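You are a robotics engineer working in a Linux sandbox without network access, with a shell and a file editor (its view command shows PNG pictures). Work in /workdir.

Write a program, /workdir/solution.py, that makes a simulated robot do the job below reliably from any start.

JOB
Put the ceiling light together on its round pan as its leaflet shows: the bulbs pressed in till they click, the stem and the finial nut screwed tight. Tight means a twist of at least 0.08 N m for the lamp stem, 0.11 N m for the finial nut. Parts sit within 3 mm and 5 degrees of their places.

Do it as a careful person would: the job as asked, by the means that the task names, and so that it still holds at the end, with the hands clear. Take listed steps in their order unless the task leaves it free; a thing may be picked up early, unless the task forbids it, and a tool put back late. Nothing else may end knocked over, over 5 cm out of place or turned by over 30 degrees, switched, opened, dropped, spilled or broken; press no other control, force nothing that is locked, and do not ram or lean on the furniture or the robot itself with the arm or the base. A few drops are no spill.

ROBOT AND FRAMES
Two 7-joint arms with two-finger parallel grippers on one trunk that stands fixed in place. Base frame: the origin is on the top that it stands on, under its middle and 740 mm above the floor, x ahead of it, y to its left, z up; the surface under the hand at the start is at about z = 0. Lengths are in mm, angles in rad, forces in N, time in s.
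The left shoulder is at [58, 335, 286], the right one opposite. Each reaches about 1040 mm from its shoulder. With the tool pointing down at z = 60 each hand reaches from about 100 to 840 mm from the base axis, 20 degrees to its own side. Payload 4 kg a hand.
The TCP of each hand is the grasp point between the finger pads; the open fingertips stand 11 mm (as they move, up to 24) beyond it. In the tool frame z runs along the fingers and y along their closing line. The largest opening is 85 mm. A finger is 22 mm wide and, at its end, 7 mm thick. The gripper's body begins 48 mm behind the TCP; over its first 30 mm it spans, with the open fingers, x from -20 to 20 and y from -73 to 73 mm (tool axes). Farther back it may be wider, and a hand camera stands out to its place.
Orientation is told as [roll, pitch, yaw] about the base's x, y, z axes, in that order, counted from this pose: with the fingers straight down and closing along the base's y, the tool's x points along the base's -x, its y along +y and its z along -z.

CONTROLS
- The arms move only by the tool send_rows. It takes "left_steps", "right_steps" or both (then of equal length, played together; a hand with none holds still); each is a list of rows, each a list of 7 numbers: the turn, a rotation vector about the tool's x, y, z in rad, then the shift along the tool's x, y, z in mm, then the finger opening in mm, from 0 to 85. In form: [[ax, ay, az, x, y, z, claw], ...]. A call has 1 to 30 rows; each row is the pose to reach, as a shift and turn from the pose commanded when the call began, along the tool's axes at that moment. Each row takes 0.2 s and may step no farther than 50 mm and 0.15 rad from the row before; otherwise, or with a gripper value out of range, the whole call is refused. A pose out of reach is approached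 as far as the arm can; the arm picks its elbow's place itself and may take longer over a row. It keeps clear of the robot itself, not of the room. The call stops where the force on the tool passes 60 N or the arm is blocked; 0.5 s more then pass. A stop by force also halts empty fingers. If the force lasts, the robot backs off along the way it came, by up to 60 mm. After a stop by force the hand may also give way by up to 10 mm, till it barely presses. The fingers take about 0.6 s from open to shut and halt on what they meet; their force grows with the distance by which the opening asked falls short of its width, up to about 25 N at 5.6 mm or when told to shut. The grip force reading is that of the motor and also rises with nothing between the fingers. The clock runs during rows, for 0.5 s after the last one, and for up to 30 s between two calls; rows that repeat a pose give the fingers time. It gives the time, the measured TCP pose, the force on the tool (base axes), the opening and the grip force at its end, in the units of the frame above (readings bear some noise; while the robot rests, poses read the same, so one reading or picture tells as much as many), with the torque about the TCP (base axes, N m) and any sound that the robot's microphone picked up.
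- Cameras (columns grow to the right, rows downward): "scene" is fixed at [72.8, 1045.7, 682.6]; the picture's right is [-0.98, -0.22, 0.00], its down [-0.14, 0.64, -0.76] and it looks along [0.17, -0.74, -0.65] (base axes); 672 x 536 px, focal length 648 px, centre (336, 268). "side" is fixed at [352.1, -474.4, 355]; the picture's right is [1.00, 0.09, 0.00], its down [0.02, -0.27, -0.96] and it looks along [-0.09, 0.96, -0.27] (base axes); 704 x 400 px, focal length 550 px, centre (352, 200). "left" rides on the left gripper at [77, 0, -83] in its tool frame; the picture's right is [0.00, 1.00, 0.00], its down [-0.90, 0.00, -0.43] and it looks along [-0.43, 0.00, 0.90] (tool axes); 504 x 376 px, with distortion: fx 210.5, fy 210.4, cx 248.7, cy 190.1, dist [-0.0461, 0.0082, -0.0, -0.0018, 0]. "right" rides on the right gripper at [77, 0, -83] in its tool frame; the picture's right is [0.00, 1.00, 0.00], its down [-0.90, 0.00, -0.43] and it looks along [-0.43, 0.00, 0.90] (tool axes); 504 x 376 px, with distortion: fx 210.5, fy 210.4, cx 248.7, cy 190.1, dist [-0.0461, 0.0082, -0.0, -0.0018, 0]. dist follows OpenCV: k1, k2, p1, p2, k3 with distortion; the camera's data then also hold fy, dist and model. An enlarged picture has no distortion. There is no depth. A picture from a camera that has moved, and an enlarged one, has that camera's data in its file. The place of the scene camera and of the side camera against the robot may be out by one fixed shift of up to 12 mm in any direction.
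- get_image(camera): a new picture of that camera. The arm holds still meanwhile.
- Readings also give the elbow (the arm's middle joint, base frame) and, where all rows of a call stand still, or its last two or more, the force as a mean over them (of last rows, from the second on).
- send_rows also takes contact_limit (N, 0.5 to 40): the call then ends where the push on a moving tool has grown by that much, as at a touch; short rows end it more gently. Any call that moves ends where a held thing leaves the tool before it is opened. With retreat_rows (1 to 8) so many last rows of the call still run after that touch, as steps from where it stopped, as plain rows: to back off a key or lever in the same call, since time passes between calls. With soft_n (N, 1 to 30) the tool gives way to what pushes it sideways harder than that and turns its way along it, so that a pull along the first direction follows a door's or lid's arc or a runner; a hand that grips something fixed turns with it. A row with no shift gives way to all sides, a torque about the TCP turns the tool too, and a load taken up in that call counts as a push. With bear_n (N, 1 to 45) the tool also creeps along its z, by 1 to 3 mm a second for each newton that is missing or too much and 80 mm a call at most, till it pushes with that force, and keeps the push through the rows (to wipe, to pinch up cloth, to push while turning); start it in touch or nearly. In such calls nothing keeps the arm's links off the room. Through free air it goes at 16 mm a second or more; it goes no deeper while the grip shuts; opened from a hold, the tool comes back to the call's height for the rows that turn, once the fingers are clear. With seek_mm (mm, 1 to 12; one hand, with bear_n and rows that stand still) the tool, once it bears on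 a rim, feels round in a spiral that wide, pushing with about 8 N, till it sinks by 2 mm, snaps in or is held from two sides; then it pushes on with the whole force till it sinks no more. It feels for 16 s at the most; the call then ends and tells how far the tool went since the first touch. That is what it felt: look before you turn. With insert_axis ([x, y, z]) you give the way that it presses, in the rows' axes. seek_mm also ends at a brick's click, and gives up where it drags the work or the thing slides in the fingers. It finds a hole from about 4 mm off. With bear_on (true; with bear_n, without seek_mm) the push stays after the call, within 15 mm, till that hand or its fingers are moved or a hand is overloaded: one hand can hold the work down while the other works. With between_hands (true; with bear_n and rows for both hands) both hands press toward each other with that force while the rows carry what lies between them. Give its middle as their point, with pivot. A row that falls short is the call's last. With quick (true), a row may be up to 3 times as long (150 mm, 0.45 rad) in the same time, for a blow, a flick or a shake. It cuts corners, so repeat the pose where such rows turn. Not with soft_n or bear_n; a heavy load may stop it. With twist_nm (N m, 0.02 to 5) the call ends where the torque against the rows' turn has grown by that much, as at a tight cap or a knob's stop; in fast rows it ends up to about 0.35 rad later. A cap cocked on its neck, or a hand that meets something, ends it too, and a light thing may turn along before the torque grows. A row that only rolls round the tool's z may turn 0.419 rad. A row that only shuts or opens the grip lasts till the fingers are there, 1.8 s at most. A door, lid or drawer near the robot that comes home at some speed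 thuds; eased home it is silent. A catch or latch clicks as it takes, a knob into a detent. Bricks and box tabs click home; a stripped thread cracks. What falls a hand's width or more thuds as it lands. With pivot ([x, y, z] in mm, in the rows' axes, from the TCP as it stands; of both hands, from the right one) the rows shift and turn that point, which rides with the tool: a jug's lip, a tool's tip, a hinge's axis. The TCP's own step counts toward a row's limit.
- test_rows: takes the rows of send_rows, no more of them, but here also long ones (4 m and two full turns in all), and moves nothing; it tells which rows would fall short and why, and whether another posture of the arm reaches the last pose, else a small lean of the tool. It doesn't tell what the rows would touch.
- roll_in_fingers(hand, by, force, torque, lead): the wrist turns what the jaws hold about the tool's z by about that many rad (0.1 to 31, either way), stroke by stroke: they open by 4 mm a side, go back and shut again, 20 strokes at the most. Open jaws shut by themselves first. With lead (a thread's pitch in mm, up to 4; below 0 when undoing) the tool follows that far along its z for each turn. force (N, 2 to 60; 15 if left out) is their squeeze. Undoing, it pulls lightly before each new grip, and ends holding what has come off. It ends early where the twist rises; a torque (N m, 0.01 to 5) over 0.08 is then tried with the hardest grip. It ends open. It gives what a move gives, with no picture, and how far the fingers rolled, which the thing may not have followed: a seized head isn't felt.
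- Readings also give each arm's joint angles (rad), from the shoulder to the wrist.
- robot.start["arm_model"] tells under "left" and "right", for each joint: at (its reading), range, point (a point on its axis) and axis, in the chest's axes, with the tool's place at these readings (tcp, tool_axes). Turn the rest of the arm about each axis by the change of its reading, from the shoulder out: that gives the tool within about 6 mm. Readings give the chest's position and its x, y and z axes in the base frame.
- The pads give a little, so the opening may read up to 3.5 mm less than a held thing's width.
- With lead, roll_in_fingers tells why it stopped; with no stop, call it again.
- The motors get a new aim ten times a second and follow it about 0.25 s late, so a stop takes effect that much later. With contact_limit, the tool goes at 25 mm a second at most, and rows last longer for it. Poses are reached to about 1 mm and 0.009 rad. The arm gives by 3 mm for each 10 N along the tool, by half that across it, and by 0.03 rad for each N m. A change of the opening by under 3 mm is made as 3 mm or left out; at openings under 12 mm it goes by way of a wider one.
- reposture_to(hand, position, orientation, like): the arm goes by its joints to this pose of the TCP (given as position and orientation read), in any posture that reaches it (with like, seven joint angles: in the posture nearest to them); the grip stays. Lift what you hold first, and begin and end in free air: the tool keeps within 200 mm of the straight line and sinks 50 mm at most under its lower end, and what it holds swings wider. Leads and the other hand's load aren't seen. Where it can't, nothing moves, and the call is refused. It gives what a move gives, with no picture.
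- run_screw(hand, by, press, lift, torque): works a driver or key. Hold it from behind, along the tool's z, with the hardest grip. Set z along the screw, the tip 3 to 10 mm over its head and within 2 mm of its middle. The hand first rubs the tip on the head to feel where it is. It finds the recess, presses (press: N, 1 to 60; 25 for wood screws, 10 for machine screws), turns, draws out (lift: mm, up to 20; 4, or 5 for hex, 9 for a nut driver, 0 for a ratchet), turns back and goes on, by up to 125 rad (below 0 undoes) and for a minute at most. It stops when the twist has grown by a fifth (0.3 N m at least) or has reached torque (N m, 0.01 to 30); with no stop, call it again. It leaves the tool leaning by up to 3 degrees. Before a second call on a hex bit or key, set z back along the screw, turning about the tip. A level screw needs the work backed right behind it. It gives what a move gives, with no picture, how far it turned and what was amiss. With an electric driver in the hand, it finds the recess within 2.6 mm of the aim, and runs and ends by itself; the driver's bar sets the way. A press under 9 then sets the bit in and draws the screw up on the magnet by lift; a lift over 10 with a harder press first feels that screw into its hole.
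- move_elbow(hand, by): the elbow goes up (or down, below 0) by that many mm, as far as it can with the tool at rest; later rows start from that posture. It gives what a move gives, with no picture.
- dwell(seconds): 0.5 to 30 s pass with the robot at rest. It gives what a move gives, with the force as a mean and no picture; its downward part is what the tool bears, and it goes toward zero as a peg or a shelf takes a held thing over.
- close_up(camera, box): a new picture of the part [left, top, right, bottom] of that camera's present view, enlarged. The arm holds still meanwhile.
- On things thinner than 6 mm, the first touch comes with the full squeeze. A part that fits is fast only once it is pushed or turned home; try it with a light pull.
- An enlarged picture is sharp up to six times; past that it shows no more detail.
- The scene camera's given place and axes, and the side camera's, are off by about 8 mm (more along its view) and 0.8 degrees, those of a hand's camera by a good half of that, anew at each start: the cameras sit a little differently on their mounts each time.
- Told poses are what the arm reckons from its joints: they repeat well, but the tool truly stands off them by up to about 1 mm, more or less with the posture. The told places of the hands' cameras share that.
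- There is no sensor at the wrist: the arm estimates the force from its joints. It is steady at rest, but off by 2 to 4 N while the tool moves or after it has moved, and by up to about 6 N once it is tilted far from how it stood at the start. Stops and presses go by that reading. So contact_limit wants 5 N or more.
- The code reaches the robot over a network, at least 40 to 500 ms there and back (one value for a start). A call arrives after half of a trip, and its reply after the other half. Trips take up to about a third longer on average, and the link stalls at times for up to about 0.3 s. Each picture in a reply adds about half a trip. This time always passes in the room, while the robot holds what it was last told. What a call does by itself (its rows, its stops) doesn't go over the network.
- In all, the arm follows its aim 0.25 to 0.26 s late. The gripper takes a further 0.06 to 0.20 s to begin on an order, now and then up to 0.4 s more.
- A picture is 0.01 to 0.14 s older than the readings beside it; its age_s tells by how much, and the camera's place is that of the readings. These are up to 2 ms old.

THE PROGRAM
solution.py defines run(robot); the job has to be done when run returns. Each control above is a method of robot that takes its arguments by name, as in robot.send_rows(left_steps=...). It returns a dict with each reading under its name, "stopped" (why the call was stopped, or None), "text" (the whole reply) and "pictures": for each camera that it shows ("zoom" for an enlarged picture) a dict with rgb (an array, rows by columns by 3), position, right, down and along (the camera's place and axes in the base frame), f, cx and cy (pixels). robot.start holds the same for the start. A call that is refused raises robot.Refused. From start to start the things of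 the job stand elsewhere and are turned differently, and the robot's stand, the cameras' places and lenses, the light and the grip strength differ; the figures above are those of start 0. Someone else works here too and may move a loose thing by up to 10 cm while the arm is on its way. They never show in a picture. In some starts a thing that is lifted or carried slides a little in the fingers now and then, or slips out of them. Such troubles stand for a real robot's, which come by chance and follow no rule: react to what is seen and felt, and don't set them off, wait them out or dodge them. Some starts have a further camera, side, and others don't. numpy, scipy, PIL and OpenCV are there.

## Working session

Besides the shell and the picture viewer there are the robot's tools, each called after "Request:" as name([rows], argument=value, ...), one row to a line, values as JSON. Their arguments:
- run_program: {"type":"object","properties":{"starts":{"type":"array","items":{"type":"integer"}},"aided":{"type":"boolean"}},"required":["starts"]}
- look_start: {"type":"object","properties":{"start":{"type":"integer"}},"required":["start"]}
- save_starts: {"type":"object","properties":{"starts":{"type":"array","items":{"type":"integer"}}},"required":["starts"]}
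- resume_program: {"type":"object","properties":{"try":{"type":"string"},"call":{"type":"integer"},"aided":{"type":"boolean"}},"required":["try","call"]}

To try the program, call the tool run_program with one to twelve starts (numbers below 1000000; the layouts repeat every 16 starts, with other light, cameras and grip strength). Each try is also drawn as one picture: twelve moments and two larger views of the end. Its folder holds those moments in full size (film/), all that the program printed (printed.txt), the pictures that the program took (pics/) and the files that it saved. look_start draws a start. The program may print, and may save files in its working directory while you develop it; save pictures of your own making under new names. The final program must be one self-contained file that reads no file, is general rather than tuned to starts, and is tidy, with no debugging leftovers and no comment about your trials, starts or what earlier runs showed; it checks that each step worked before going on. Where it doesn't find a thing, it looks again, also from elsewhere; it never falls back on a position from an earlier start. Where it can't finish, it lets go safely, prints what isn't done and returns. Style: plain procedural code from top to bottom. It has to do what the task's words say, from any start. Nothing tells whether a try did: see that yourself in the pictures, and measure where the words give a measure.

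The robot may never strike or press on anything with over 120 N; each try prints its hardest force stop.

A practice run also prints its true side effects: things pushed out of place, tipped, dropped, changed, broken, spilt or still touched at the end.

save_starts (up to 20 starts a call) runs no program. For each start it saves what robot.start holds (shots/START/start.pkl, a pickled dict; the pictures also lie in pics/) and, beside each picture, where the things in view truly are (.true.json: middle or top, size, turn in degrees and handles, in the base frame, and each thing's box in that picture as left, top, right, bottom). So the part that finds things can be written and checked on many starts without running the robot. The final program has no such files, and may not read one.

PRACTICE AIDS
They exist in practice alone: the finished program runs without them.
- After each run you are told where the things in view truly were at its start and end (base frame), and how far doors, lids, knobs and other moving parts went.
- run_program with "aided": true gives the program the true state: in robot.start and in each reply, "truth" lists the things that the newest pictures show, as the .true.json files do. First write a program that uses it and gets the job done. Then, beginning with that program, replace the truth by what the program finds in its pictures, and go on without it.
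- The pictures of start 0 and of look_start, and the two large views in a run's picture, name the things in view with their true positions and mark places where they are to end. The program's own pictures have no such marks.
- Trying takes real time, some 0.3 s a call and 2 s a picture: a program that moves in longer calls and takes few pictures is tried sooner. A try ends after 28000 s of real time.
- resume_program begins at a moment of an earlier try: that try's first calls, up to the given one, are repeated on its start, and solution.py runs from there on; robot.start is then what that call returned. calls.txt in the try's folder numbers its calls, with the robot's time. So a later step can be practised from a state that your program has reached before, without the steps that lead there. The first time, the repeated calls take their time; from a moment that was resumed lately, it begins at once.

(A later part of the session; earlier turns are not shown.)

```bash
cd /workdir; mkdir -p dev view; cat > dev/overview.py <<'E'
import pickle, json, numpy as np, cv2, glob, os
def load(n): return pickle.load(open(f'/workdir/shots/{n}/start.pkl','rb'))
def truth(n):
    out={}
    for f in glob.glob(f'/workdir/shots/{n}/pics/*.true.json'):
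        for t in json.load(open(f))['things']:
            out[(t['name'],tuple(t['centre']))]=t
    return list(out.values())
if __name__=='__main__':
  for n in range(16):
    s=load(n)
    print('==',n,list(s['pictures']),s['left_position'],s['right_position'],s['chest position'], s['pictures']['scene']['position'], s['left_orientation'], s['right_orientation'])
    for t in sorted(truth(n),key=lambda t:t['name']):
        print('   ',t['name'],t['centre'],t['size'],t['yaw'],t['tilt'],t['foot_top_z'], {k:v for k,v in t.items() if k not in ('name','centre','size','yaw','tilt','foot_top_z','box')} or '')
  for g in range(4):
    ims=[]
    for n in range(4*g,4*g+4):
        im=load(n)['pictures']['scene']['rgb']
        im=cv2.resize(im,(672,536)); cv2.putText(im,str(n),(10,30),0,1,(255,0,0),2); ims.append(im)
    cv2.imwrite(f'/workdir/view/ov{g}.png',np.vstack([np.hstack(ims[:2]),np.hstack(ims[2:])])[...,::-1])
E
python3 dev/overview.py
```

```text
== 0 ['scene', 'right', 'left', 'side'] [452.6, 600.7, 270.5] [376.1, 20.6, 245.5] [0.1, 0.1, 285.9] [  72.8 1045.7  682.6] [0.0, 0.0, 0.002] [0.001, -0.002, 0.002]
    ball cap [270.0, -25.0, 18.0] [25.0, 25.0, 36.0] -90.0 0 [0.0, 36.0] 
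    bulb block [420.0, 210.0, 9.0] [144.0, 48.0, 18.0] -90.0 0 [0.0, 18.0] 
    dome shade [174.0, 603.0, 59.0] [176.0, 176.0, 118.0] 10.0 0 [0.0, 118.0] 
    finial nut [480.0, 286.0, 13.0] [27.0, 25.0, 39.0] 6.0 90 [0.0, 25.0] 
    five tile [359.0, -212.0, 38.0] [42.0, 9.0, 66.0] -90.0 0 [5.0, 71.0] 
    lamp pan [238.0, 350.0, 15.0] [200.0, 200.0, 30.0] -96.0 0 [0.0, 30.0] 
    lamp stem [419.0, 375.0, 68.0] [23.0, 22.0, 124.0] -105.0 0 [6.0, 131.0] 
    leaflet [613.0, 404.0, 133.0] [420.0, 193.0, 265.0] -89.0 0 [0.0, 265.0] 
    light bulb [417.0, 504.0, 19.0] [21.0, 21.0, 61.0] 83.0 90 [8.0, 29.0] 
    light bulb [521.0, 134.0, 11.0] [21.0, 21.0, 61.0] -31.0 90 [0.0, 21.0] 
    light bulb [296.0, 121.0, 11.0] [21.0, 21.0, 61.0] -180.0 90 [-2.0, 24.0] 
    nine tile [359.0, -160.0, 38.0] [42.0, 9.0, 66.0] -90.0 0 [5.0, 71.0] 
    reflector [143.0, 122.0, 20.0] [146.0, 146.0, 40.0] 164.0 0 [0.0, 40.0] 
    sign post [355.0, -20.0, 47.0] [22.0, 21.0, 93.0] -90.0 0 [0.0, 93.0] 
    trim ring [421.0, 505.0, 4.0] [42.0, 40.0, 8.0] -91.0 0 [0.0, 8.0] 
    zero tile [359.0, -108.0, 38.0] [42.0, 9.0, 66.0] -90.0 0 [5.0, 71.0] 
== 1 ['scene', 'right', 'left', 'side'] [446.4, 501.0, 290.0] [376.2, -5.0, 328.9] [0.2, 0.1, 285.8] [113.2 667.3 843.6] [-0.002, 0.0, -0.001] [0.0, 0.0, 0.0]
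    bulb block [420.0, -90.0, 9.0] [144.0, 48.0, 18.0] -90.0 0 [0.0, 18.0] 
    dome shade [321.0, 357.0, 59.0] [176.0, 176.0, 118.0] 14.0 0 [0.0, 118.0] 
    finial nut [469.0, 396.0, 13.0] [27.0, 25.0, 39.0] 142.0 90 [0.0, 25.0] 
    lamp pan [290.0, 113.0, 15.0] [200.0, 200.0, 30.0] -88.0 0 [0.0, 30.0] 
    lamp stem [464.0, 70.0, 68.0] [23.0, 22.0, 124.0] -86.0 0 [6.0, 131.0] 
    leaflet [619.0, 110.0, 133.0] [420.0, 193.0, 265.0] -90.0 0 [0.0, 265.0] 
    light bulb [391.0, 167.0, 11.0] [21.0, 21.0, 61.0] 13.0 90 [-3.0, 25.0] 
    light bulb [542.0, -161.0, 11.0] [21.0, 21.0, 61.0] -30.0 90 [-3.0, 24.0] 
    light bulb [473.0, 12.0, 11.0] [21.0, 21.0, 61.0] 105.0 90 [-4.0, 25.0] 
    reflector [216.0, -137.0, 20.0] [146.0, 146.0, 40.0] 134.0 0 [0.0, 40.0] 
    sign post [355.0, -320.0, 47.0] [22.0, 21.0, 93.0] -90.0 0 [0.0, 93.0] 
    stem block [464.0, 70.0, 13.0] [60.0, 48.0, 26.0] -86.0 0 [0.0, 26.0] 
    trim ring [442.0, 202.0, 4.0] [42.0, 40.0, 8.0] -64.0 0 [0.0, 8.0] 
== 2 ['scene', 'right', 'left', 'side'] [461.3, 287.2, 277.0] [445.9, -111.4, 270.0] [0.1, -0.1, 285.8] [626.3 761.6 669.4] [0.0, 0.0, 0.002] [0.001, 0.002, 0.0]
    ball cap [270.0, -325.0, 18.0] [25.0, 25.0, 36.0] -90.0 0 [0.0, 36.0] 
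    bulb block [420.0, -90.0, 9.0] [144.0, 48.0, 18.0] -90.0 0 [0.0, 18.0] 
    dome shade [276.0, 356.0, 59.0] [176.0, 176.0, 118.0] 154.0 0 [0.0, 118.0] 
    finial nut [410.0, 125.0, 13.0] [27.0, 25.0, 39.0] -22.0 90 [0.0, 25.0] 
    lamp pan [227.0, 103.0, 15.0] [200.0, 200.0, 30.0] 10.0 0 [0.0, 30.0] 
    lamp stem [442.0, 30.0, 68.0] [23.0, 22.0, 124.0] -94.0 0 [6.0, 131.0] 
    leaflet [619.0, 110.0, 133.0] [420.0, 193.0, 265.0] -90.0 0 [0.0, 265.0] 
    light bulb [413.0, -280.0, 11.0] [21.0, 21.0, 61.0] 81.0 90 [-3.0, 24.0] 
    light bulb [508.0, -245.0, 11.0] [21.0, 21.0, 61.0] 19.0 90 [-3.0, 24.0] 
    light bulb [430.0, -220.0, 11.0] [21.0, 21.0, 61.0] 137.0 90 [-2.0, 24.0] 
    nine tile [359.0, -460.0, 38.0] [42.0, 9.0, 66.0] -90.0 0 [5.0, 71.0] 
    reflector [209.0, -188.0, 20.0] [146.0, 146.0, 40.0] 179.0 0 [0.0, 40.0] 
    sign post [355.0, -320.0, 47.0] [22.0, 21.0, 93.0] -90.0 0 [0.0, 93.0] 
    stem block [442.0, 30.0, 13.0] [60.0, 48.0, 26.0] -94.0 0 [0.0, 26.0] 
    trim ring [430.0, 360.0, 4.0] [42.0, 40.0, 8.0] 88.0 0 [0.0, 8.0] 
    zero tile [359.0, -408.0, 38.0] [42.0, 9.0, 66.0] -90.0 0 [5.0, 71.0] 
== 3 ['scene', 'right', 'left', 'side'] [415.8, 196.3, 275.3] [449.6, -95.9, 256.6] [-0.0, -0.2, 285.8] [253.3 746.8 609.1] [0.0, 0.0, 0.0] [0.0, 0.0, 0.0]
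    ball cap [270.0, -425.0, 18.0] [25.0, 25.0, 36.0] -90.0 0 [0.0, 36.0] 
    bulb block [420.0, -190.0, 9.0] [144.0, 48.0, 18.0] -90.0 0 [0.0, 18.0] 
    dome shade [384.0, 291.0, 59.0] [176.0, 176.0, 118.0] -177.0 0 [0.0, 118.0] 
    finial nut [395.0, 148.0, 13.0] [27.0, 25.0, 39.0] 59.0 90 [0.0, 25.0] 
    lamp pan [305.0, 10.0, 15.0] [200.0, 200.0, 30.0] -90.0 0 [0.0, 30.0] 
    lamp stem [473.0, 1.0, 68.0] [23.0, 22.0, 124.0] -97.0 0 [6.0, 131.0] 
    leaflet [616.0, -1.0, 133.0] [420.0, 193.0, 265.0] -90.0 0 [0.0, 265.0] 
    light bulb [465.0, -106.0, 11.0] [21.0, 21.0, 61.0] 38.0 90 [0.0, 21.0] 
    light bulb [382.0, -358.0, 11.0] [21.0, 21.0, 61.0] -110.0 90 [-2.0, 23.0] 
    light bulb [368.0, -152.0, 11.0] [21.0, 21.0, 61.0] 169.0 90 [0.0, 22.0] 
    reflector [247.0, -223.0, 20.0] [146.0, 146.0, 40.0] -16.0 0 [0.0, 40.0] 
    sign post [355.0, -420.0, 47.0] [22.0, 21.0, 93.0] -90.0 0 [0.0, 93.0] 
    stem block [473.0, 1.0, 13.0] [60.0, 48.0, 26.0] -97.0 0 [0.0, 26.0] 
    trim ring [477.0, 119.0, 4.0] [42.0, 40.0, 8.0] -113.0 0 [0.0, 8.0] 
== 4 ['scene', 'right', 'left', 'side'] [463.6, 593.9, 295.9] [451.2, 91.2, 284.7] [0.1, 0.2, 285.8] [-260.7 1338.5  857.9] [0.0, 0.0, 0.002] [0.001, 0.0, 0.0]
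    ball cap [270.0, 75.0, 18.0] [25.0, 25.0, 36.0] -90.0 0 [0.0, 36.0] 
    dome shade [342.0, 776.0, 59.0] [176.0, 176.0, 118.0] 92.0 0 [0.0, 118.0] 
    finial nut [411.0, 645.0, 13.0] [27.0, 25.0, 39.0] 124.0 90 [0.0, 25.0] 
    five tile [359.0, -112.0, 38.0] [42.0, 9.0, 66.0] -90.0 0 [5.0, 71.0] 
    lamp pan [277.0, 494.0, 15.0] [200.0, 200.0, 30.0] -89.0 0 [0.0, 30.0] 
    lamp stem [439.0, 480.0, 68.0] [23.0, 22.0, 124.0] -81.0 0 [6.0, 131.0] 
    leaflet [619.0, 510.0, 133.0] [420.0, 193.0, 265.0] -90.0 0 [0.0, 265.0] 
    light bulb [484.0, 300.0, 11.0] [21.0, 21.0, 61.0] -17.0 90 [-2.0, 24.0] 
    light bulb [469.0, 402.0, 11.0] [21.0, 21.0, 61.0] 63.0 90 [0.0, 21.0] 
    light bulb [326.0, 300.0, 10.0] [21.0, 21.0, 61.0] 175.0 90 [-2.0, 23.0] 
    nine tile [359.0, -60.0, 38.0] [42.0, 9.0, 66.0] -90.0 0 [5.0, 71.0] 
    reflector [200.0, 301.0, 20.0] [146.0, 146.0, 40.0] 87.0 0 [0.0, 40.0] 
    sign post [355.0, 80.0, 47.0] [22.0, 21.0, 93.0] -90.0 0 [0.0, 93.0] 
    stem block [439.0, 480.0, 13.0] [60.0, 48.0, 26.0] -81.0 0 [0.0, 26.0] 
    trim ring [479.0, 582.0, 4.0] [42.0, 40.0, 8.0] -105.0 0 [0.0, 8.0] 
    zero tile [359.0, -8.0, 38.0] [42.0, 9.0, 66.0] -90.0 0 [5.0, 71.0] 
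== 5 ['scene', 'right', 'left', 'side'] [387.6, 504.5, 298.1] [372.2, 57.7, 247.0] [-0.1, -0.0, 285.8] [ -18.9 -222.4  703.4] [0.0, 0.0, 0.002] [0.0, -0.002, 0.002]
    ball cap [270.0, 25.0, 18.0] [25.0, 25.0, 36.0] -90.0 0 [0.0, 36.0] 
    dome shade [258.0, 726.0, 59.0] [176.0, 176.0, 118.0] -6.0 0 [0.0, 118.0] 
    finial nut [426.0, 756.0, 13.0] [27.0, 25.0, 39.0] 57.0 90 [0.0, 25.0] 
    five tile [359.0, -162.0, 38.0] [42.0, 9.0, 66.0] -90.0 0 [5.0, 71.0] 
    lamp pan [275.0, 439.0, 15.0] [200.0, 200.0, 30.0] -93.0 0 [0.0, 30.0] 
    lamp stem [433.0, 425.0, 68.0] [23.0, 22.0, 124.0] -100.0 0 [6.0, 131.0] 
    leaflet [613.0, 456.0, 133.0] [420.0, 193.0, 265.0] -92.0 0 [0.0, 265.0] 
    light bulb [462.0, 363.0, 11.0] [21.0, 21.0, 61.0] 102.0 90 [-3.0, 24.0] 
    light bulb [414.0, 73.0, 11.0] [21.0, 21.0, 61.0] 18.0 90 [-1.0, 22.0] 
    light bulb [469.0, 308.0, 11.0] [21.0, 21.0, 61.0] 152.0 90 [-4.0, 25.0] 
    nine tile [359.0, -110.0, 38.0] [42.0, 9.0, 66.0] -90.0 0 [5.0, 71.0] 
    reflector [197.0, 197.0, 20.0] [146.0, 146.0, 40.0] 98.0 0 [0.0, 40.0] 
    sign post [355.0, 30.0, 47.0] [22.0, 21.0, 93.0] -90.0 0 [0.0, 93.0] 
    stem block [433.0, 425.0, 13.0] [60.0, 48.0, 26.0] -100.0 0 [0.0, 26.0] 
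    trim ring [337.0, 250.0, 4.0] [42.0, 40.0, 8.0] -26.0 0 [0.0, 8.0] 
    zero tile [359.0, -58.0, 38.0] [42.0, 9.0, 66.0] -90.0 0 [5.0, 71.0] 
== 6 ['scene', 'right', 'left', 'side'] [519.3, 250.0, 244.8] [416.8, -193.8, 339.8] [-0.0, 0.0, 285.9] [ 203.8 -976.5  808. ] [0.0, 0.0, 0.0] [0.0, -0.002, 0.0]
    ball cap [270.0, -425.0, 18.0] [25.0, 25.0, 36.0] -90.0 0 [0.0, 36.0] 
    bulb block [420.0, -190.0, 9.0] [144.0, 48.0, 18.0] -90.0 0 [0.0, 18.0] 
    dome shade [345.0, 254.0, 59.0] [176.0, 176.0, 118.0] -137.0 0 [0.0, 118.0] 
    finial nut [464.0, 51.0, 13.0] [27.0, 25.0, 39.0] 96.0 90 [0.0, 25.0] 
    lamp pan [305.0, 10.0, 15.0] [200.0, 200.0, 30.0] -90.0 0 [0.0, 30.0] 
    lamp stem [472.0, -16.0, 68.0] [23.0, 22.0, 124.0] -108.0 0 [6.0, 131.0] 
    leaflet [619.0, 10.0, 133.0] [420.0, 193.0, 265.0] -90.0 0 [0.0, 265.0] 
    light bulb [466.0, -211.0, 11.0] [21.0, 21.0, 61.0] -19.0 90 [0.0, 21.0] 
    light bulb [150.0, -52.0, 19.0] [21.0, 21.0, 61.0] -86.0 90 [8.0, 29.0] 
    light bulb [499.0, -123.0, 10.0] [21.0, 21.0, 61.0] 40.0 90 [-1.0, 22.0] 
    reflector [252.0, -265.0, 20.0] [146.0, 146.0, 40.0] -73.0 0 [0.0, 40.0] 
    sign post [355.0, -420.0, 47.0] [22.0, 21.0, 93.0] -90.0 0 [0.0, 93.0] 
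    stem block [472.0, -16.0, 13.0] [60.0, 48.0, 26.0] -108.0 0 [0.0, 26.0] 
    trim ring [143.0, -60.0, 4.0] [42.0, 40.0, 8.0] 7.0 0 [0.0, 8.0] 
    zero tile [359.0, -508.0, 38.0] [42.0, 9.0, 66.0] -90.0 0 [5.0, 71.0] 
== 7 ['scene', 'right', 'left', 'side'] [456.4, 598.6, 289.4] [376.0, 7.9, 329.8] [-0.0, -0.1, 285.8] [-310.4 -497.2 1178.8] [0.0, 0.0, 0.0] [0.0, 0.0, 0.0]
    bulb block [420.0, -90.0, 9.0] [144.0, 48.0, 18.0] -90.0 0 [0.0, 18.0] 
    dome shade [263.0, 366.0, 59.0] [176.0, 176.0, 118.0] -11.0 0 [0.0, 118.0] 
    finial nut [429.0, 311.0, 13.0] [27.0, 25.0, 39.0] -30.0 90 [0.0, 25.0] 
    lamp pan [286.0, 137.0, 15.0] [200.0, 200.0, 30.0] -92.0 0 [0.0, 30.0] 
    lamp stem [469.0, 37.0, 68.0] [23.0, 22.0, 124.0] -81.0 0 [6.0, 131.0] 
    leaflet [611.0, 132.0, 133.0] [420.0, 193.0, 265.0] -89.0 0 [0.0, 265.0] 
    light bulb [521.0, -158.0, 11.0] [21.0, 21.0, 61.0] 57.0 90 [-3.0, 25.0] 
    light bulb [357.0, -47.0, 11.0] [21.0, 21.0, 61.0] -174.0 90 [-3.0, 24.0] 
    light bulb [101.0, 80.0, 11.0] [21.0, 21.0, 61.0] 90.0 90 [0.0, 21.0] 
    reflector [267.0, -175.0, 20.0] [146.0, 146.0, 40.0] -96.0 0 [0.0, 40.0] 
    sign post [355.0, -320.0, 47.0] [22.0, 21.0, 93.0] -90.0 0 [0.0, 93.0] 
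    stem block [469.0, 37.0, 13.0] [60.0, 48.0, 26.0] -81.0 0 [0.0, 26.0] 
    trim ring [446.0, 150.0, 4.0] [42.0, 40.0, 8.0] 66.0 0 [0.0, 8.0] 
== 8 ['scene', 'right', 'left', 'side'] [393.2, 375.4, 303.7] [376.3, 4.7, 260.5] [-0.0, -0.1, 285.9] [-115.   447.2  909.9] [0.0, -0.003, -0.002] [0.0, 0.0, 0.002]
    ball cap [270.0, -325.0, 18.0] [25.0, 25.0, 36.0] -90.0 0 [0.0, 36.0] 
    bulb block [420.0, -90.0, 9.0] [144.0, 48.0, 18.0] -90.0 0 [0.0, 18.0] 
    dome shade [276.0, 365.0, 59.0] [176.0, 176.0, 118.0] -173.0 0 [0.0, 118.0] 
    finial nut [449.0, 277.0, 13.0] [27.0, 25.0, 39.0] -38.0 90 [0.0, 25.0] 
    lamp pan [263.0, 149.0, 15.0] [200.0, 200.0, 30.0] -89.0 0 [0.0, 30.0] 
    lamp stem [444.0, 41.0, 68.0] [23.0, 22.0, 124.0] -85.0 0 [6.0, 131.0] 
    leaflet [614.0, 58.0, 133.0] [420.0, 193.0, 265.0] -90.0 0 [0.0, 265.0] 
    light bulb [333.0, -242.0, 11.0] [21.0, 21.0, 61.0] -156.0 90 [-3.0, 25.0] 
    light bulb [467.0, -255.0, 11.0] [21.0, 21.0, 61.0] -67.0 90 [0.0, 21.0] 
    light bulb [290.0, -80.0, 11.0] [21.0, 21.0, 61.0] 24.0 90 [0.0, 21.0] 
    reflector [152.0, -169.0, 20.0] [146.0, 146.0, 40.0] 60.0 0 [0.0, 40.0] 
    sign post [355.0, -320.0, 47.0] [22.0, 21.0, 93.0] -90.0 0 [0.0, 93.0] 
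    stem block [444.0, 41.0, 13.0] [60.0, 48.0, 26.0] -85.0 0 [0.0, 26.0] 
    trim ring [471.0, 382.0, 4.0] [42.0, 40.0, 8.0] 91.0 0 [0.0, 8.0] 
== 9 ['scene', 'right', 'left', 'side'] [432.0, 539.1, 305.4] [375.1, 33.2, 286.5] [0.0, 0.0, 285.9] [-211.2 1241.8  988.4] [0.0, 0.0, 0.002] [0.0, 0.0, 0.0]
    ball cap [270.0, -25.0, 18.0] [25.0, 25.0, 36.0] -90.0 0 [0.0, 36.0] 
    bulb block [420.0, 210.0, 9.0] [144.0, 48.0, 18.0] -90.0 0 [0.0, 18.0] 
    dome shade [230.0, 684.0, 59.0] [176.0, 176.0, 118.0] 39.0 0 [0.0, 118.0] 
    finial nut [489.0, 679.0, 13.0] [27.0, 25.0, 39.0] 33.0 90 [0.0, 25.0] 
    five tile [359.0, -212.0, 38.0] [42.0, 9.0, 66.0] -90.0 0 [5.0, 71.0] 
    lamp pan [298.0, 422.0, 15.0] [200.0, 200.0, 30.0] -79.0 0 [0.0, 30.0] 
    lamp stem [471.0, 339.0, 68.0] [23.0, 22.0, 124.0] -101.0 0 [6.0, 131.0] 
    leaflet [613.0, 364.0, 133.0] [420.0, 193.0, 265.0] -90.0 0 [0.0, 265.0] 
    light bulb [259.0, 268.0, 11.0] [21.0, 21.0, 61.0] 173.0 90 [-1.0, 22.0] 
    light bulb [414.0, 39.0, 11.0] [21.0, 21.0, 61.0] 30.0 90 [0.0, 22.0] 
    light bulb [366.0, 234.0, 11.0] [21.0, 21.0, 61.0] -176.0 90 [0.0, 21.0] 
    nine tile [359.0, -160.0, 38.0] [42.0, 9.0, 66.0] -90.0 0 [5.0, 71.0] 
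    reflector [249.0, 135.0, 20.0] [146.0, 146.0, 40.0] -178.0 0 [0.0, 40.0] 
    sign post [355.0, -20.0, 47.0] [22.0, 21.0, 93.0] -90.0 0 [0.0, 93.0] 
    trim ring [466.0, 484.0, 4.0] [42.0, 40.0, 8.0] 78.0 0 [0.0, 8.0] 
    zero tile [359.0, -108.0, 38.0] [42.0, 9.0, 66.0] -90.0 0 [5.0, 71.0] 
== 10 ['scene', 'right', 'left', 'side'] [457.8, 608.1, 255.2] [373.5, 45.1, 328.7] [-0.1, 0.1, 285.6] [ -3.7 960.5 855.6] [0.0, 0.0, 0.0] [0.0, 0.0, 0.0]
    ball cap [270.0, 75.0, 18.0] [25.0, 25.0, 36.0] -90.0 0 [0.0, 36.0] 
    dome shade [196.0, 746.0, 59.0] [176.0, 176.0, 118.0] 156.0 0 [0.0, 118.0] 
    finial nut [404.0, 437.0, 13.0] [27.0, 25.0, 39.0] -147.0 90 [0.0, 25.0] 
    five tile [359.0, -112.0, 38.0] [42.0, 9.0, 66.0] -90.0 0 [5.0, 71.0] 
    lamp pan [223.0, 467.0, 15.0] [200.0, 200.0, 30.0] 175.0 0 [0.0, 30.0] 
    lamp stem [468.0, 477.0, 68.0] [23.0, 22.0, 124.0] -91.0 0 [6.0, 131.0] 
    leaflet [613.0, 537.0, 133.0] [420.0, 193.0, 265.0] -90.0 0 [0.0, 265.0] 
    light bulb [395.0, 730.0, 11.0] [21.0, 21.0, 61.0] 31.0 90 [-3.0, 24.0] 
    light bulb [613.0, 285.0, 11.0] [21.0, 21.0, 61.0] -25.0 90 [0.0, 21.0] 
    light bulb [478.0, 192.0, 11.0] [21.0, 21.0, 61.0] 77.0 90 [0.0, 21.0] 
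    nine tile [359.0, -60.0, 38.0] [42.0, 9.0, 66.0] -90.0 0 [5.0, 71.0] 
    reflector [259.0, 210.0, 20.0] [146.0, 146.0, 40.0] -7.0 0 [0.0, 40.0] 
    sign post [355.0, 80.0, 47.0] [22.0, 21.0, 93.0] -90.0 0 [0.0, 93.0] 
    stem block [468.0, 477.0, 13.0] [60.0, 48.0, 26.0] -91.0 0 [0.0, 26.0] 
    trim ring [448.0, 612.0, 4.0] [42.0, 40.0, 8.0] -72.0 0 [0.0, 8.0] 
    zero tile [359.0, -8.0, 38.0] [42.0, 9.0, 66.0] -90.0 0 [5.0, 71.0] 
== 11 ['scene', 'right', 'left', 'side'] [499.2, 311.7, 288.6] [435.3, -148.3, 286.5] [0.0, -0.1, 286.0] [ 258.3 -667.   729.2] [0.0, 0.0, 0.002] [-0.002, -0.002, 0.0]
    ball cap [270.0, -425.0, 18.0] [25.0, 25.0, 36.0] -90.0 0 [0.0, 36.0] 
    bulb block [420.0, -190.0, 9.0] [144.0, 48.0, 18.0] -90.0 0 [0.0, 18.0] 
    dome shade [236.0, 279.0, 59.0] [176.0, 176.0, 118.0] 175.0 0 [0.0, 118.0] 
    finial nut [425.0, 250.0, 13.0] [27.0, 25.0, 39.0] -49.0 90 [0.0, 25.0] 
    lamp pan [236.0, 21.0, 15.0] [200.0, 200.0, 30.0] 7.0 0 [0.0, 30.0] 
    lamp stem [394.0, 76.0, 68.0] [23.0, 22.0, 124.0] -103.0 0 [6.0, 131.0] 
    leaflet [617.0, 33.0, 133.0] [420.0, 193.0, 265.0] -92.0 0 [0.0, 265.0] 
    light bulb [472.0, -110.0, 11.0] [21.0, 21.0, 61.0] 143.0 90 [-3.0, 24.0] 
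    light bulb [356.0, -216.0, 11.0] [21.0, 21.0, 61.0] 179.0 90 [-1.0, 22.0] 
    light bulb [446.0, -310.0, 11.0] [21.0, 21.0, 61.0] 138.0 90 [-1.0, 22.0] 
    reflector [213.0, -230.0, 20.0] [146.0, 146.0, 40.0] -93.0 0 [0.0, 40.0] 
    sign post [355.0, -420.0, 47.0] [22.0, 21.0, 93.0] -90.0 0 [0.0, 93.0] 
    stem block [394.0, 76.0, 13.0] [60.0, 48.0, 26.0] -103.0 0 [0.0, 26.0] 
    trim ring [406.0, 155.0, 4.0] [42.0, 40.0, 8.0] -80.0 0 [0.0, 8.0] 
    zero tile [359.0, -508.0, 38.0] [42.0, 9.0, 66.0] -90.0 0 [5.0, 71.0] 
== 12 ['scene', 'right', 'left', 'side'] [467.6, 276.9, 296.8] [441.4, -127.7, 286.8] [0.1, -0.1, 285.9] [  497.8 -1125.9  1316.5] [0.0, 0.0, 0.002] [0.0, 0.0, 0.002]
    ball cap [270.0, -425.0, 18.0] [25.0, 25.0, 36.0] -90.0 0 [0.0, 36.0] 
    bulb block [412.0, -171.0, 9.0] [144.0, 48.0, 18.0] -92.0 0 [0.0, 18.0] 
    dome shade [305.0, 266.0, 59.0] [176.0, 176.0, 118.0] -13.0 0 [0.0, 118.0] 
    finial nut [468.0, 147.0, 13.0] [27.0, 25.0, 39.0] -31.0 90 [0.0, 25.0] 
    lamp pan [310.0, 33.0, 15.0] [200.0, 200.0, 30.0] -86.0 0 [0.0, 30.0] 
    lamp stem [478.0, -30.0, 68.0] [23.0, 22.0, 124.0] -101.0 0 [6.0, 131.0] 
    leaflet [619.0, 10.0, 133.0] [420.0, 193.0, 265.0] -90.0 0 [0.0, 265.0] 
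    light bulb [364.0, -162.0, 11.0] [21.0, 21.0, 61.0] 178.0 90 [-3.0, 24.0] 
    light bulb [443.0, -331.0, 11.0] [21.0, 21.0, 61.0] 126.0 90 [0.0, 22.0] 
    light bulb [477.0, -119.0, 11.0] [21.0, 21.0, 61.0] -43.0 90 [0.0, 22.0] 
    reflector [211.0, -233.0, 20.0] [146.0, 146.0, 40.0] 1.0 0 [0.0, 40.0] 
    sign post [355.0, -420.0, 47.0] [22.0, 21.0, 93.0] -90.0 0 [0.0, 93.0] 
    stem block [478.0, -30.0, 13.0] [60.0, 48.0, 26.0] -101.0 0 [0.0, 26.0] 
    trim ring [469.0, 43.0, 4.0] [42.0, 40.0, 8.0] -82.0 0 [0.0, 8.0] 
== 13 ['scene', 'right', 'left', 'side'] [471.8, 270.6, 256.8] [430.3, -162.1, 277.7] [0.2, 0.1, 285.9] [-66.7 455.1 807.9] [0.0, -0.002, 0.002] [0.0, -0.002, 0.002]
    ball cap [270.0, -425.0, 18.0] [25.0, 25.0, 36.0] -90.0 0 [0.0, 36.0] 
    bulb block [420.0, -190.0, 9.0] [144.0, 48.0, 18.0] -90.0 0 [0.0, 18.0] 
    dome shade [374.0, 234.0, 59.0] [176.0, 176.0, 118.0] -30.0 0 [0.0, 118.0] 
    finial nut [358.0, 74.0, 13.0] [27.0, 25.0, 39.0] 174.0 90 [0.0, 25.0] 
    lamp pan [215.0, -10.0, 15.0] [200.0, 200.0, 30.0] -87.0 0 [0.0, 30.0] 
    lamp stem [384.0, -4.0, 68.0] [23.0, 22.0, 124.0] -68.0 0 [6.0, 131.0] 
    leaflet [619.0, 10.0, 133.0] [420.0, 193.0, 265.0] -90.0 0 [0.0, 265.0] 
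    light bulb [485.0, 57.0, 18.0] [21.0, 21.0, 61.0] 5.0 110 [-2.0, 38.0] 
    light bulb [479.0, -179.0, 11.0] [21.0, 21.0, 61.0] -54.0 90 [-2.0, 23.0] 
    light bulb [465.0, -73.0, 11.0] [21.0, 21.0, 61.0] 95.0 90 [-2.0, 23.0] 
    reflector [274.0, -265.0, 20.0] [146.0, 146.0, 40.0] 141.0 0 [0.0, 40.0] 
    sign post [355.0, -420.0, 47.0] [22.0, 21.0, 93.0] -90.0 0 [0.0, 93.0] 
    stem block [384.0, -4.0, 13.0] [60.0, 48.0, 26.0] -68.0 0 [0.0, 26.0] 
    trim ring [462.0, 56.0, 4.0] [42.0, 40.0, 8.0] 21.0 0 [0.0, 8.0] 
    zero tile [359.0, -508.0, 38.0] [42.0, 9.0, 66.0] -90.0 0 [5.0, 71.0] 
== 14 ['scene', 'right', 'left', 'side'] [412.4, 628.6, 322.0] [373.3, 48.1, 311.2] [0.1, 0.1, 285.8] [  57.6 1048.5  621.7] [-0.003, 0.002, -0.002] [0.0, 0.0, 0.0]
    ball cap [270.0, -75.0, 18.0] [25.0, 25.0, 36.0] -90.0 0 [0.0, 36.0] 
    bulb block [417.0, 168.0, 9.0] [144.0, 48.0, 18.0] -92.0 0 [0.0, 18.0] 
    dome shade [312.0, 631.0, 59.0] [176.0, 176.0, 118.0] -87.0 0 [0.0, 118.0] 
    finial nut [458.0, 518.0, 13.0] [27.0, 25.0, 39.0] 52.0 90 [0.0, 25.0] 
    lamp pan [287.0, 382.0, 15.0] [200.0, 200.0, 30.0] -97.0 0 [0.0, 30.0] 
    lamp stem [438.0, 315.0, 68.0] [23.0, 22.0, 124.0] -92.0 0 [6.0, 131.0] 
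    leaflet [619.0, 360.0, 133.0] [420.0, 193.0, 265.0] -90.0 0 [0.0, 265.0] 
    light bulb [485.0, 194.0, 11.0] [21.0, 21.0, 61.0] -65.0 90 [-2.0, 24.0] 
    light bulb [466.0, 119.0, 11.0] [21.0, 21.0, 61.0] 26.0 90 [-2.0, 23.0] 
    light bulb [414.0, 16.0, 11.0] [21.0, 21.0, 61.0] 75.0 90 [-1.0, 22.0] 
    nine tile [359.0, -210.0, 38.0] [42.0, 9.0, 66.0] -90.0 0 [5.0, 71.0] 
    reflector [197.0, 79.0, 20.0] [146.0, 146.0, 40.0] -110.0 0 [0.0, 40.0] 
    sign post [355.0, -70.0, 47.0] [22.0, 21.0, 93.0] -90.0 0 [0.0, 93.0] 
    stem block [438.0, 315.0, 13.0] [60.0, 48.0, 26.0] -92.0 0 [0.0, 26.0] 
    trim ring [483.0, 241.0, 4.0] [42.0, 40.0, 8.0] -71.0 0 [0.0, 8.0] 
    zero tile [359.0, -158.0, 38.0] [42.0, 9.0, 66.0] -90.0 0 [5.0, 71.0] 
== 15 ['scene', 'right', 'left', 'side'] [454.9, 599.5, 262.0] [451.2, 87.5, 282.0] [0.0, 0.0, 285.8] [-145.9 1088.4  605.9] [0.0, 0.0, 0.0] [0.0, 0.0, 0.002]
    ball cap [220.0, 25.0, 18.0] [25.0, 25.0, 36.0] -90.0 0 [0.0, 36.0] 
    bulb block [370.0, 260.0, 9.0] [144.0, 48.0, 18.0] -90.0 0 [0.0, 18.0] 
    dome shade [216.0, 694.0, 59.0] [176.0, 176.0, 118.0] -117.0 0 [0.0, 118.0] 
    finial nut [404.0, 579.0, 13.0] [27.0, 25.0, 39.0] 8.0 90 [0.0, 25.0] 
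    lamp pan [255.0, 460.0, 15.0] [200.0, 200.0, 30.0] -90.0 0 [0.0, 30.0] 
    lamp stem [396.0, 429.0, 68.0] [23.0, 22.0, 124.0] -93.0 0 [6.0, 131.0] 
    leaflet [559.0, 449.0, 133.0] [420.0, 193.0, 265.0] -93.0 0 [0.0, 265.0] 
    light bulb [276.0, 144.0, 11.0] [21.0, 21.0, 61.0] 128.0 90 [-3.0, 25.0] 
    light bulb [223.0, 331.0, 11.0] [21.0, 21.0, 61.0] 87.0 90 [-3.0, 24.0] 
    light bulb [405.0, 126.0, 11.0] [21.0, 21.0, 61.0] 76.0 90 [0.0, 21.0] 
    nine tile [309.0, -110.0, 38.0] [42.0, 9.0, 66.0] -90.0 0 [5.0, 71.0] 
    reflector [84.0, 153.0, 20.0] [146.0, 146.0, 40.0] -160.0 0 [0.0, 40.0] 
    sign post [305.0, 30.0, 47.0] [22.0, 21.0, 93.0] -90.0 0 [0.0, 93.0] 
    stem block [396.0, 429.0, 13.0] [60.0, 48.0, 26.0] -93.0 0 [0.0, 26.0] 
    trim ring [397.0, 683.0, 4.0] [42.0, 40.0, 8.0] 31.0 0 [0.0, 8.0] 
    zero tile [309.0, -58.0, 38.0] [42.0, 9.0, 66.0] -90.0 0 [5.0, 71.0] 
```

View /workdir/view/ov0.png

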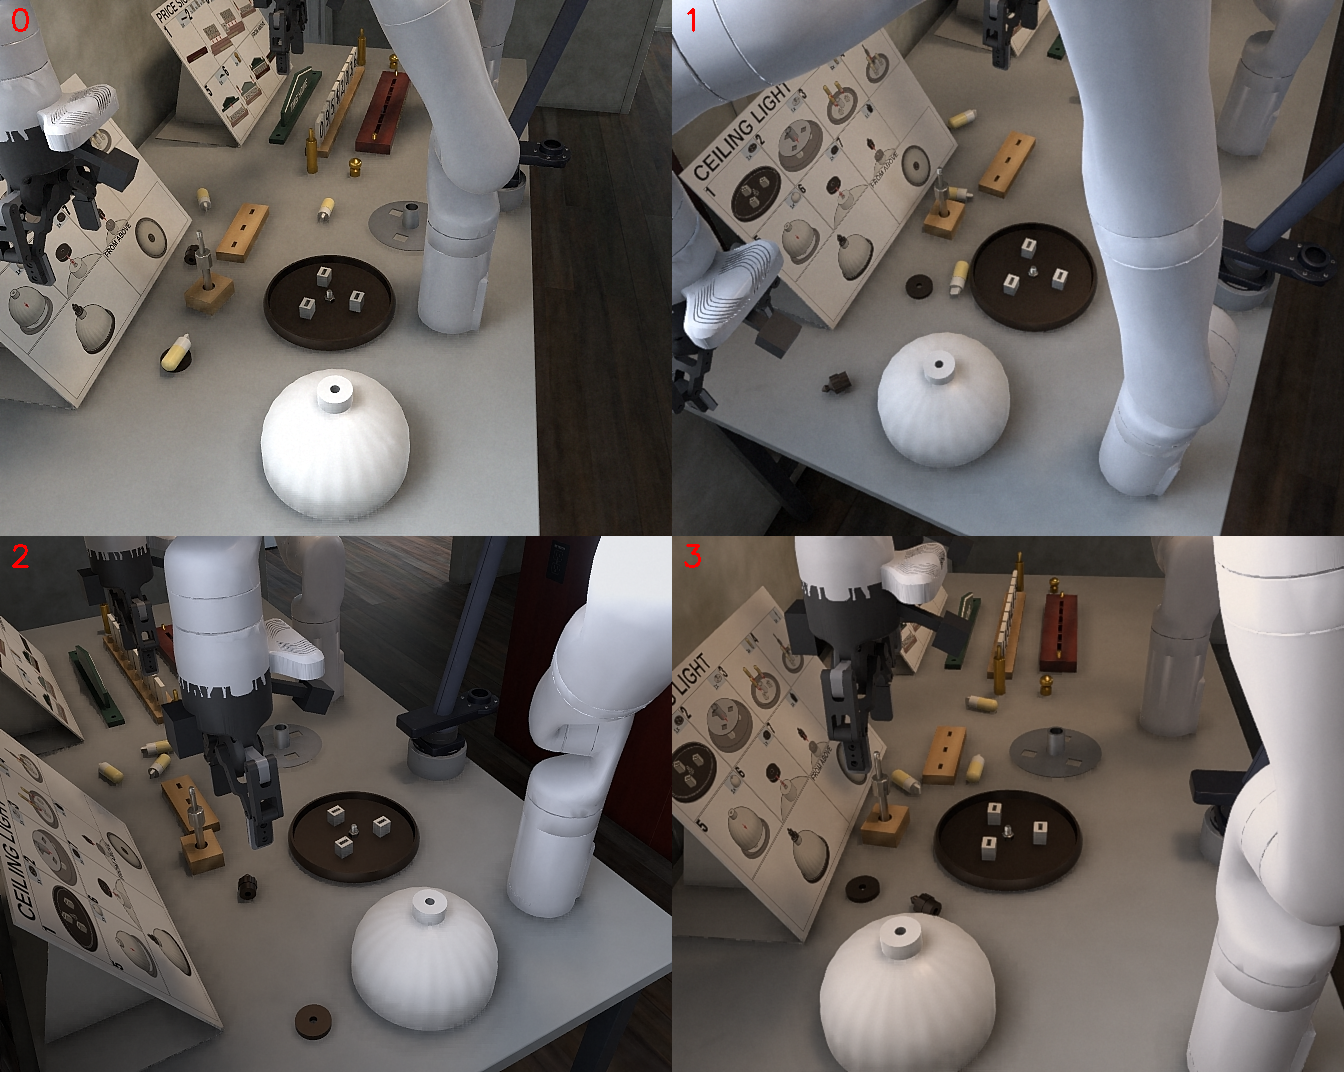

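View /workdir/view/ov1.png

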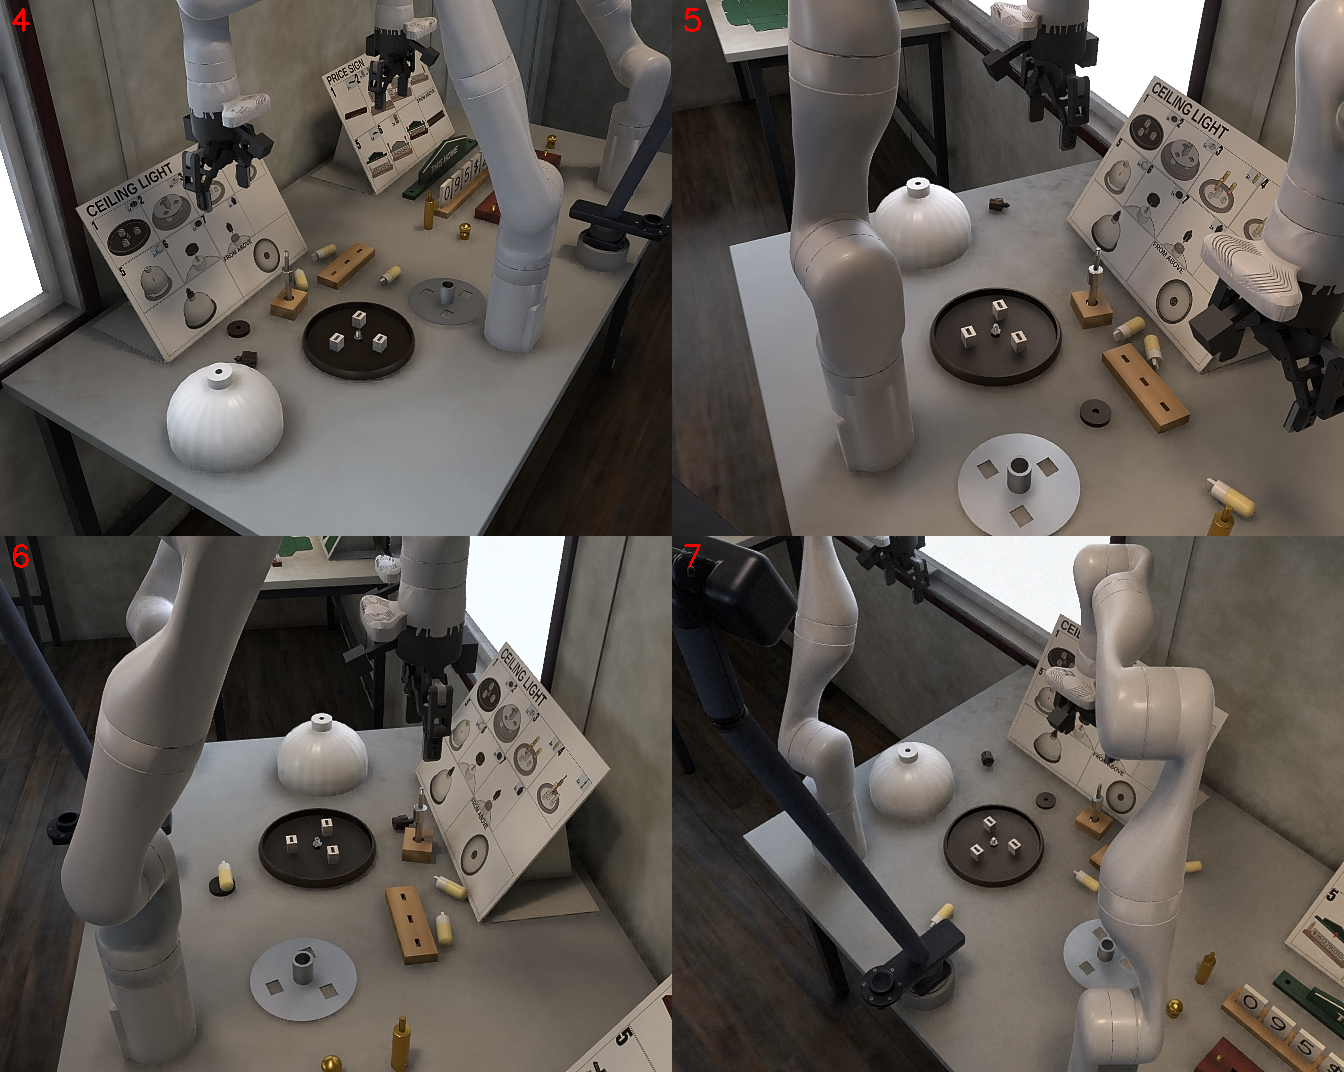

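View /workdir/view/ov2.png

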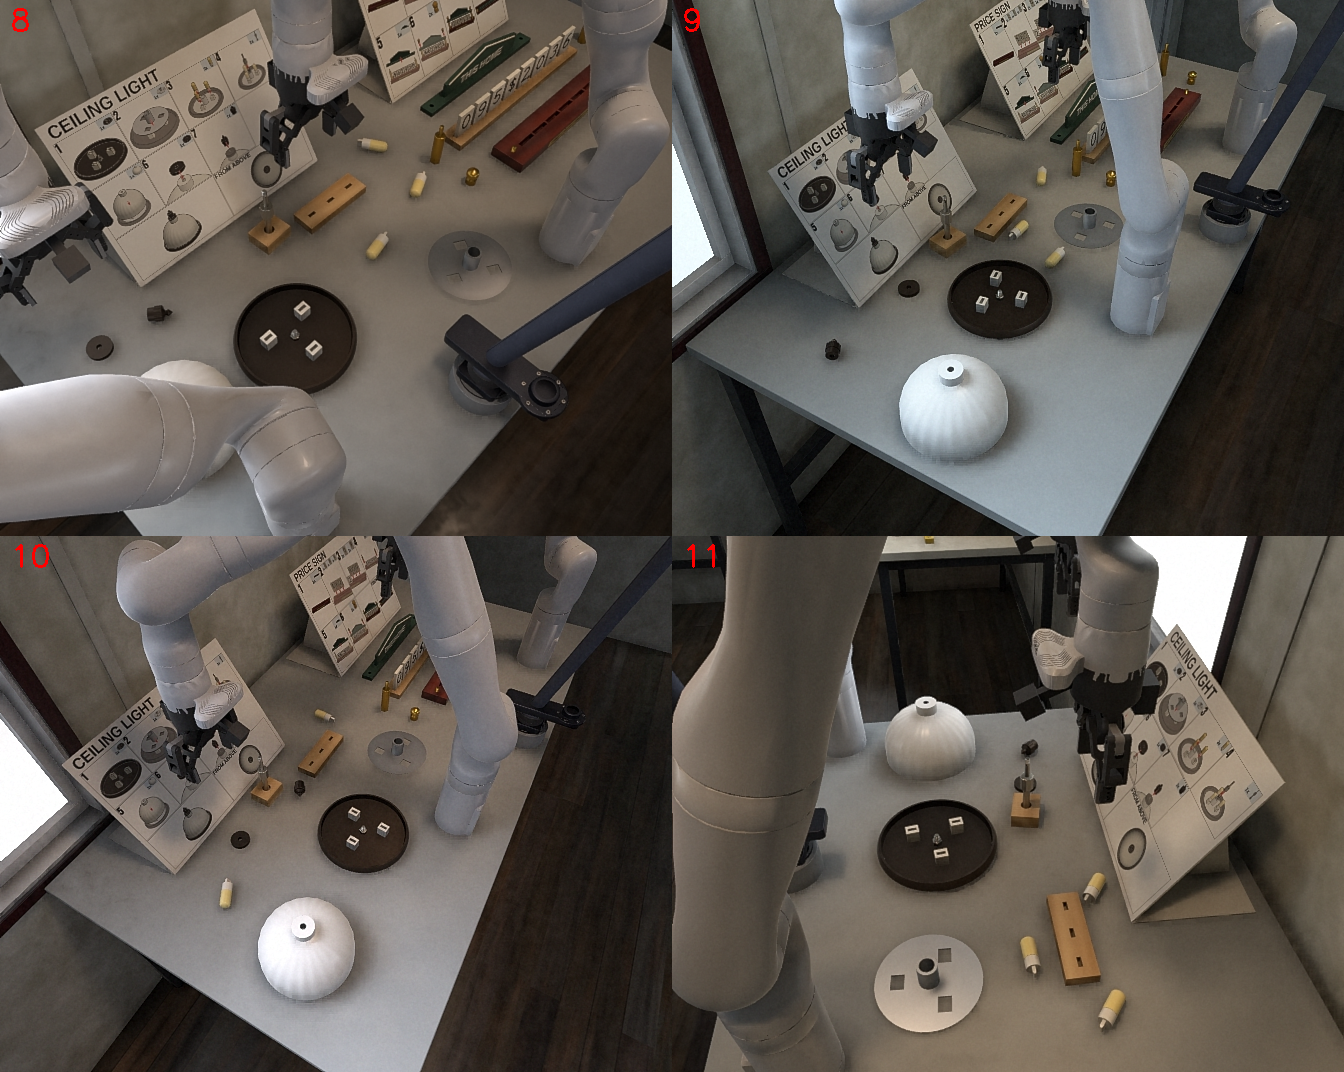

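View /workdir/view/ov3.png

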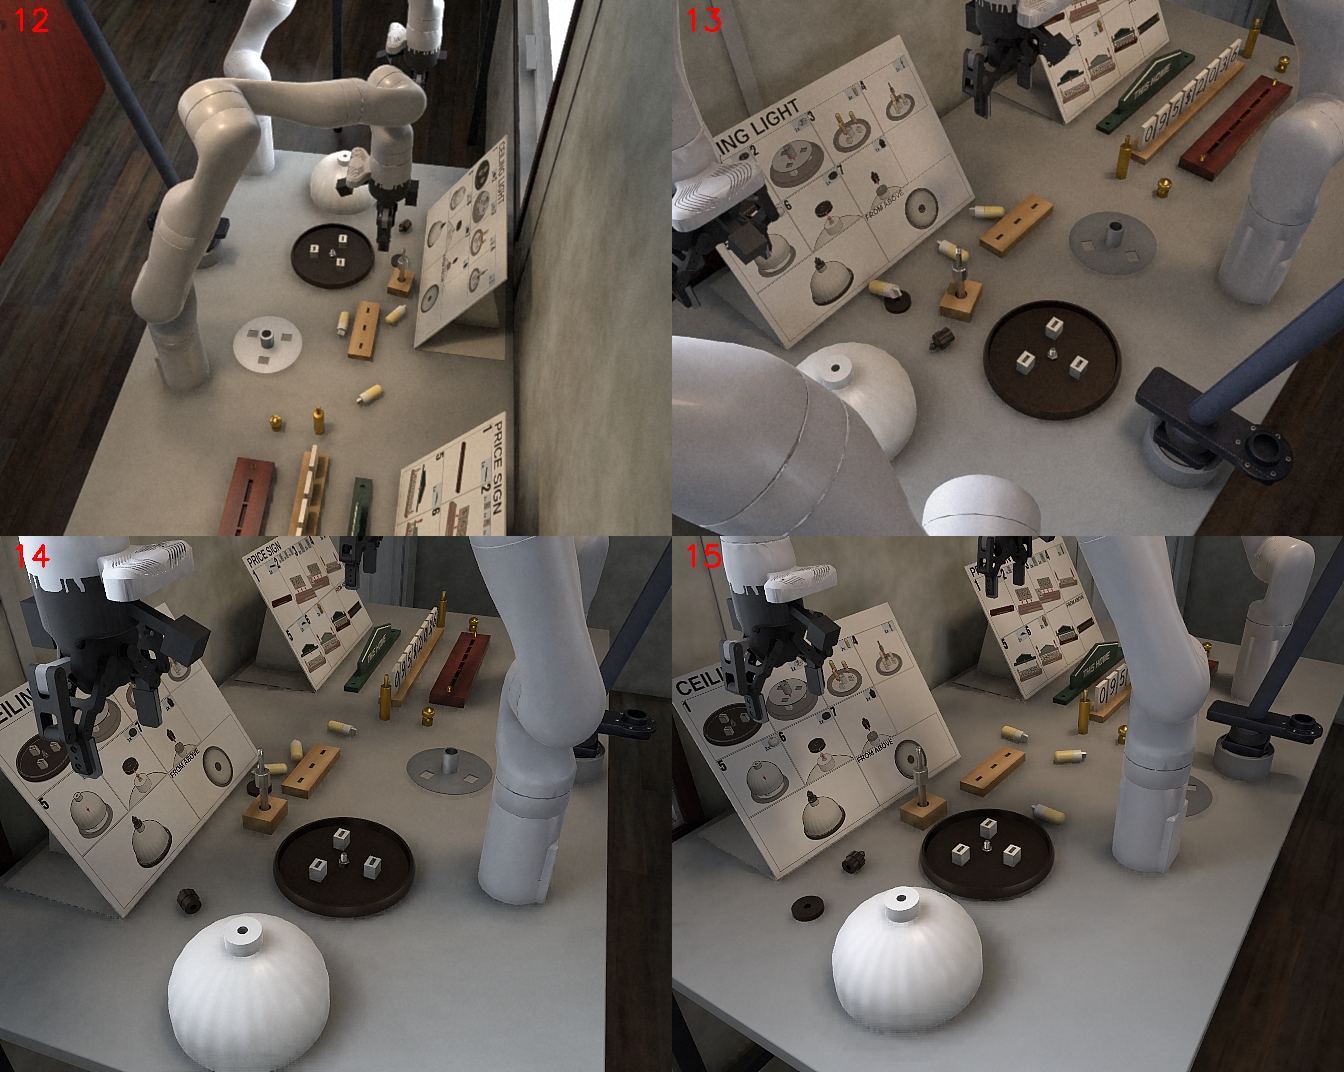

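```bash
cd /workdir; cat > solution.py <<'E'
import numpy as np, cv2
def run(robot):
    def cu(cam, box, name):
        r = robot.close_up(camera=cam, box=box)
        p = r['pictures']['zoom']
        print(name, p['rgb'].shape, {k: v for k, v in p.items() if k != 'rgb'}, r['t'])
        cv2.imwrite(name + '.png', p['rgb'][..., ::-1])
        return r
    r = cu('scene', [30, 0, 330, 300], 'leaf')
    print(r['text'])
    print(r.keys())
    cu('scene', [60, 90, 190, 200], 'leaf12')
    cu('scene', [160, 40, 290, 150], 'leaf34')
    cu('scene', [100, 150, 230, 260], 'leaf56')
    cu('scene', [190, 100, 320, 210], 'leaf78')
    cu('scene', [230, 280, 360, 400], 'pan')
    cu('scene', [70, 290, 182, 380], 'fin')
    cu('scene', [230, 170, 342, 260], 'stem')
    cu('scene', [340, 120, 480, 270], 'bulbs')
    cu('scene', [415, 220, 527, 310], 'refl')
E
```

```text
(no output)
```

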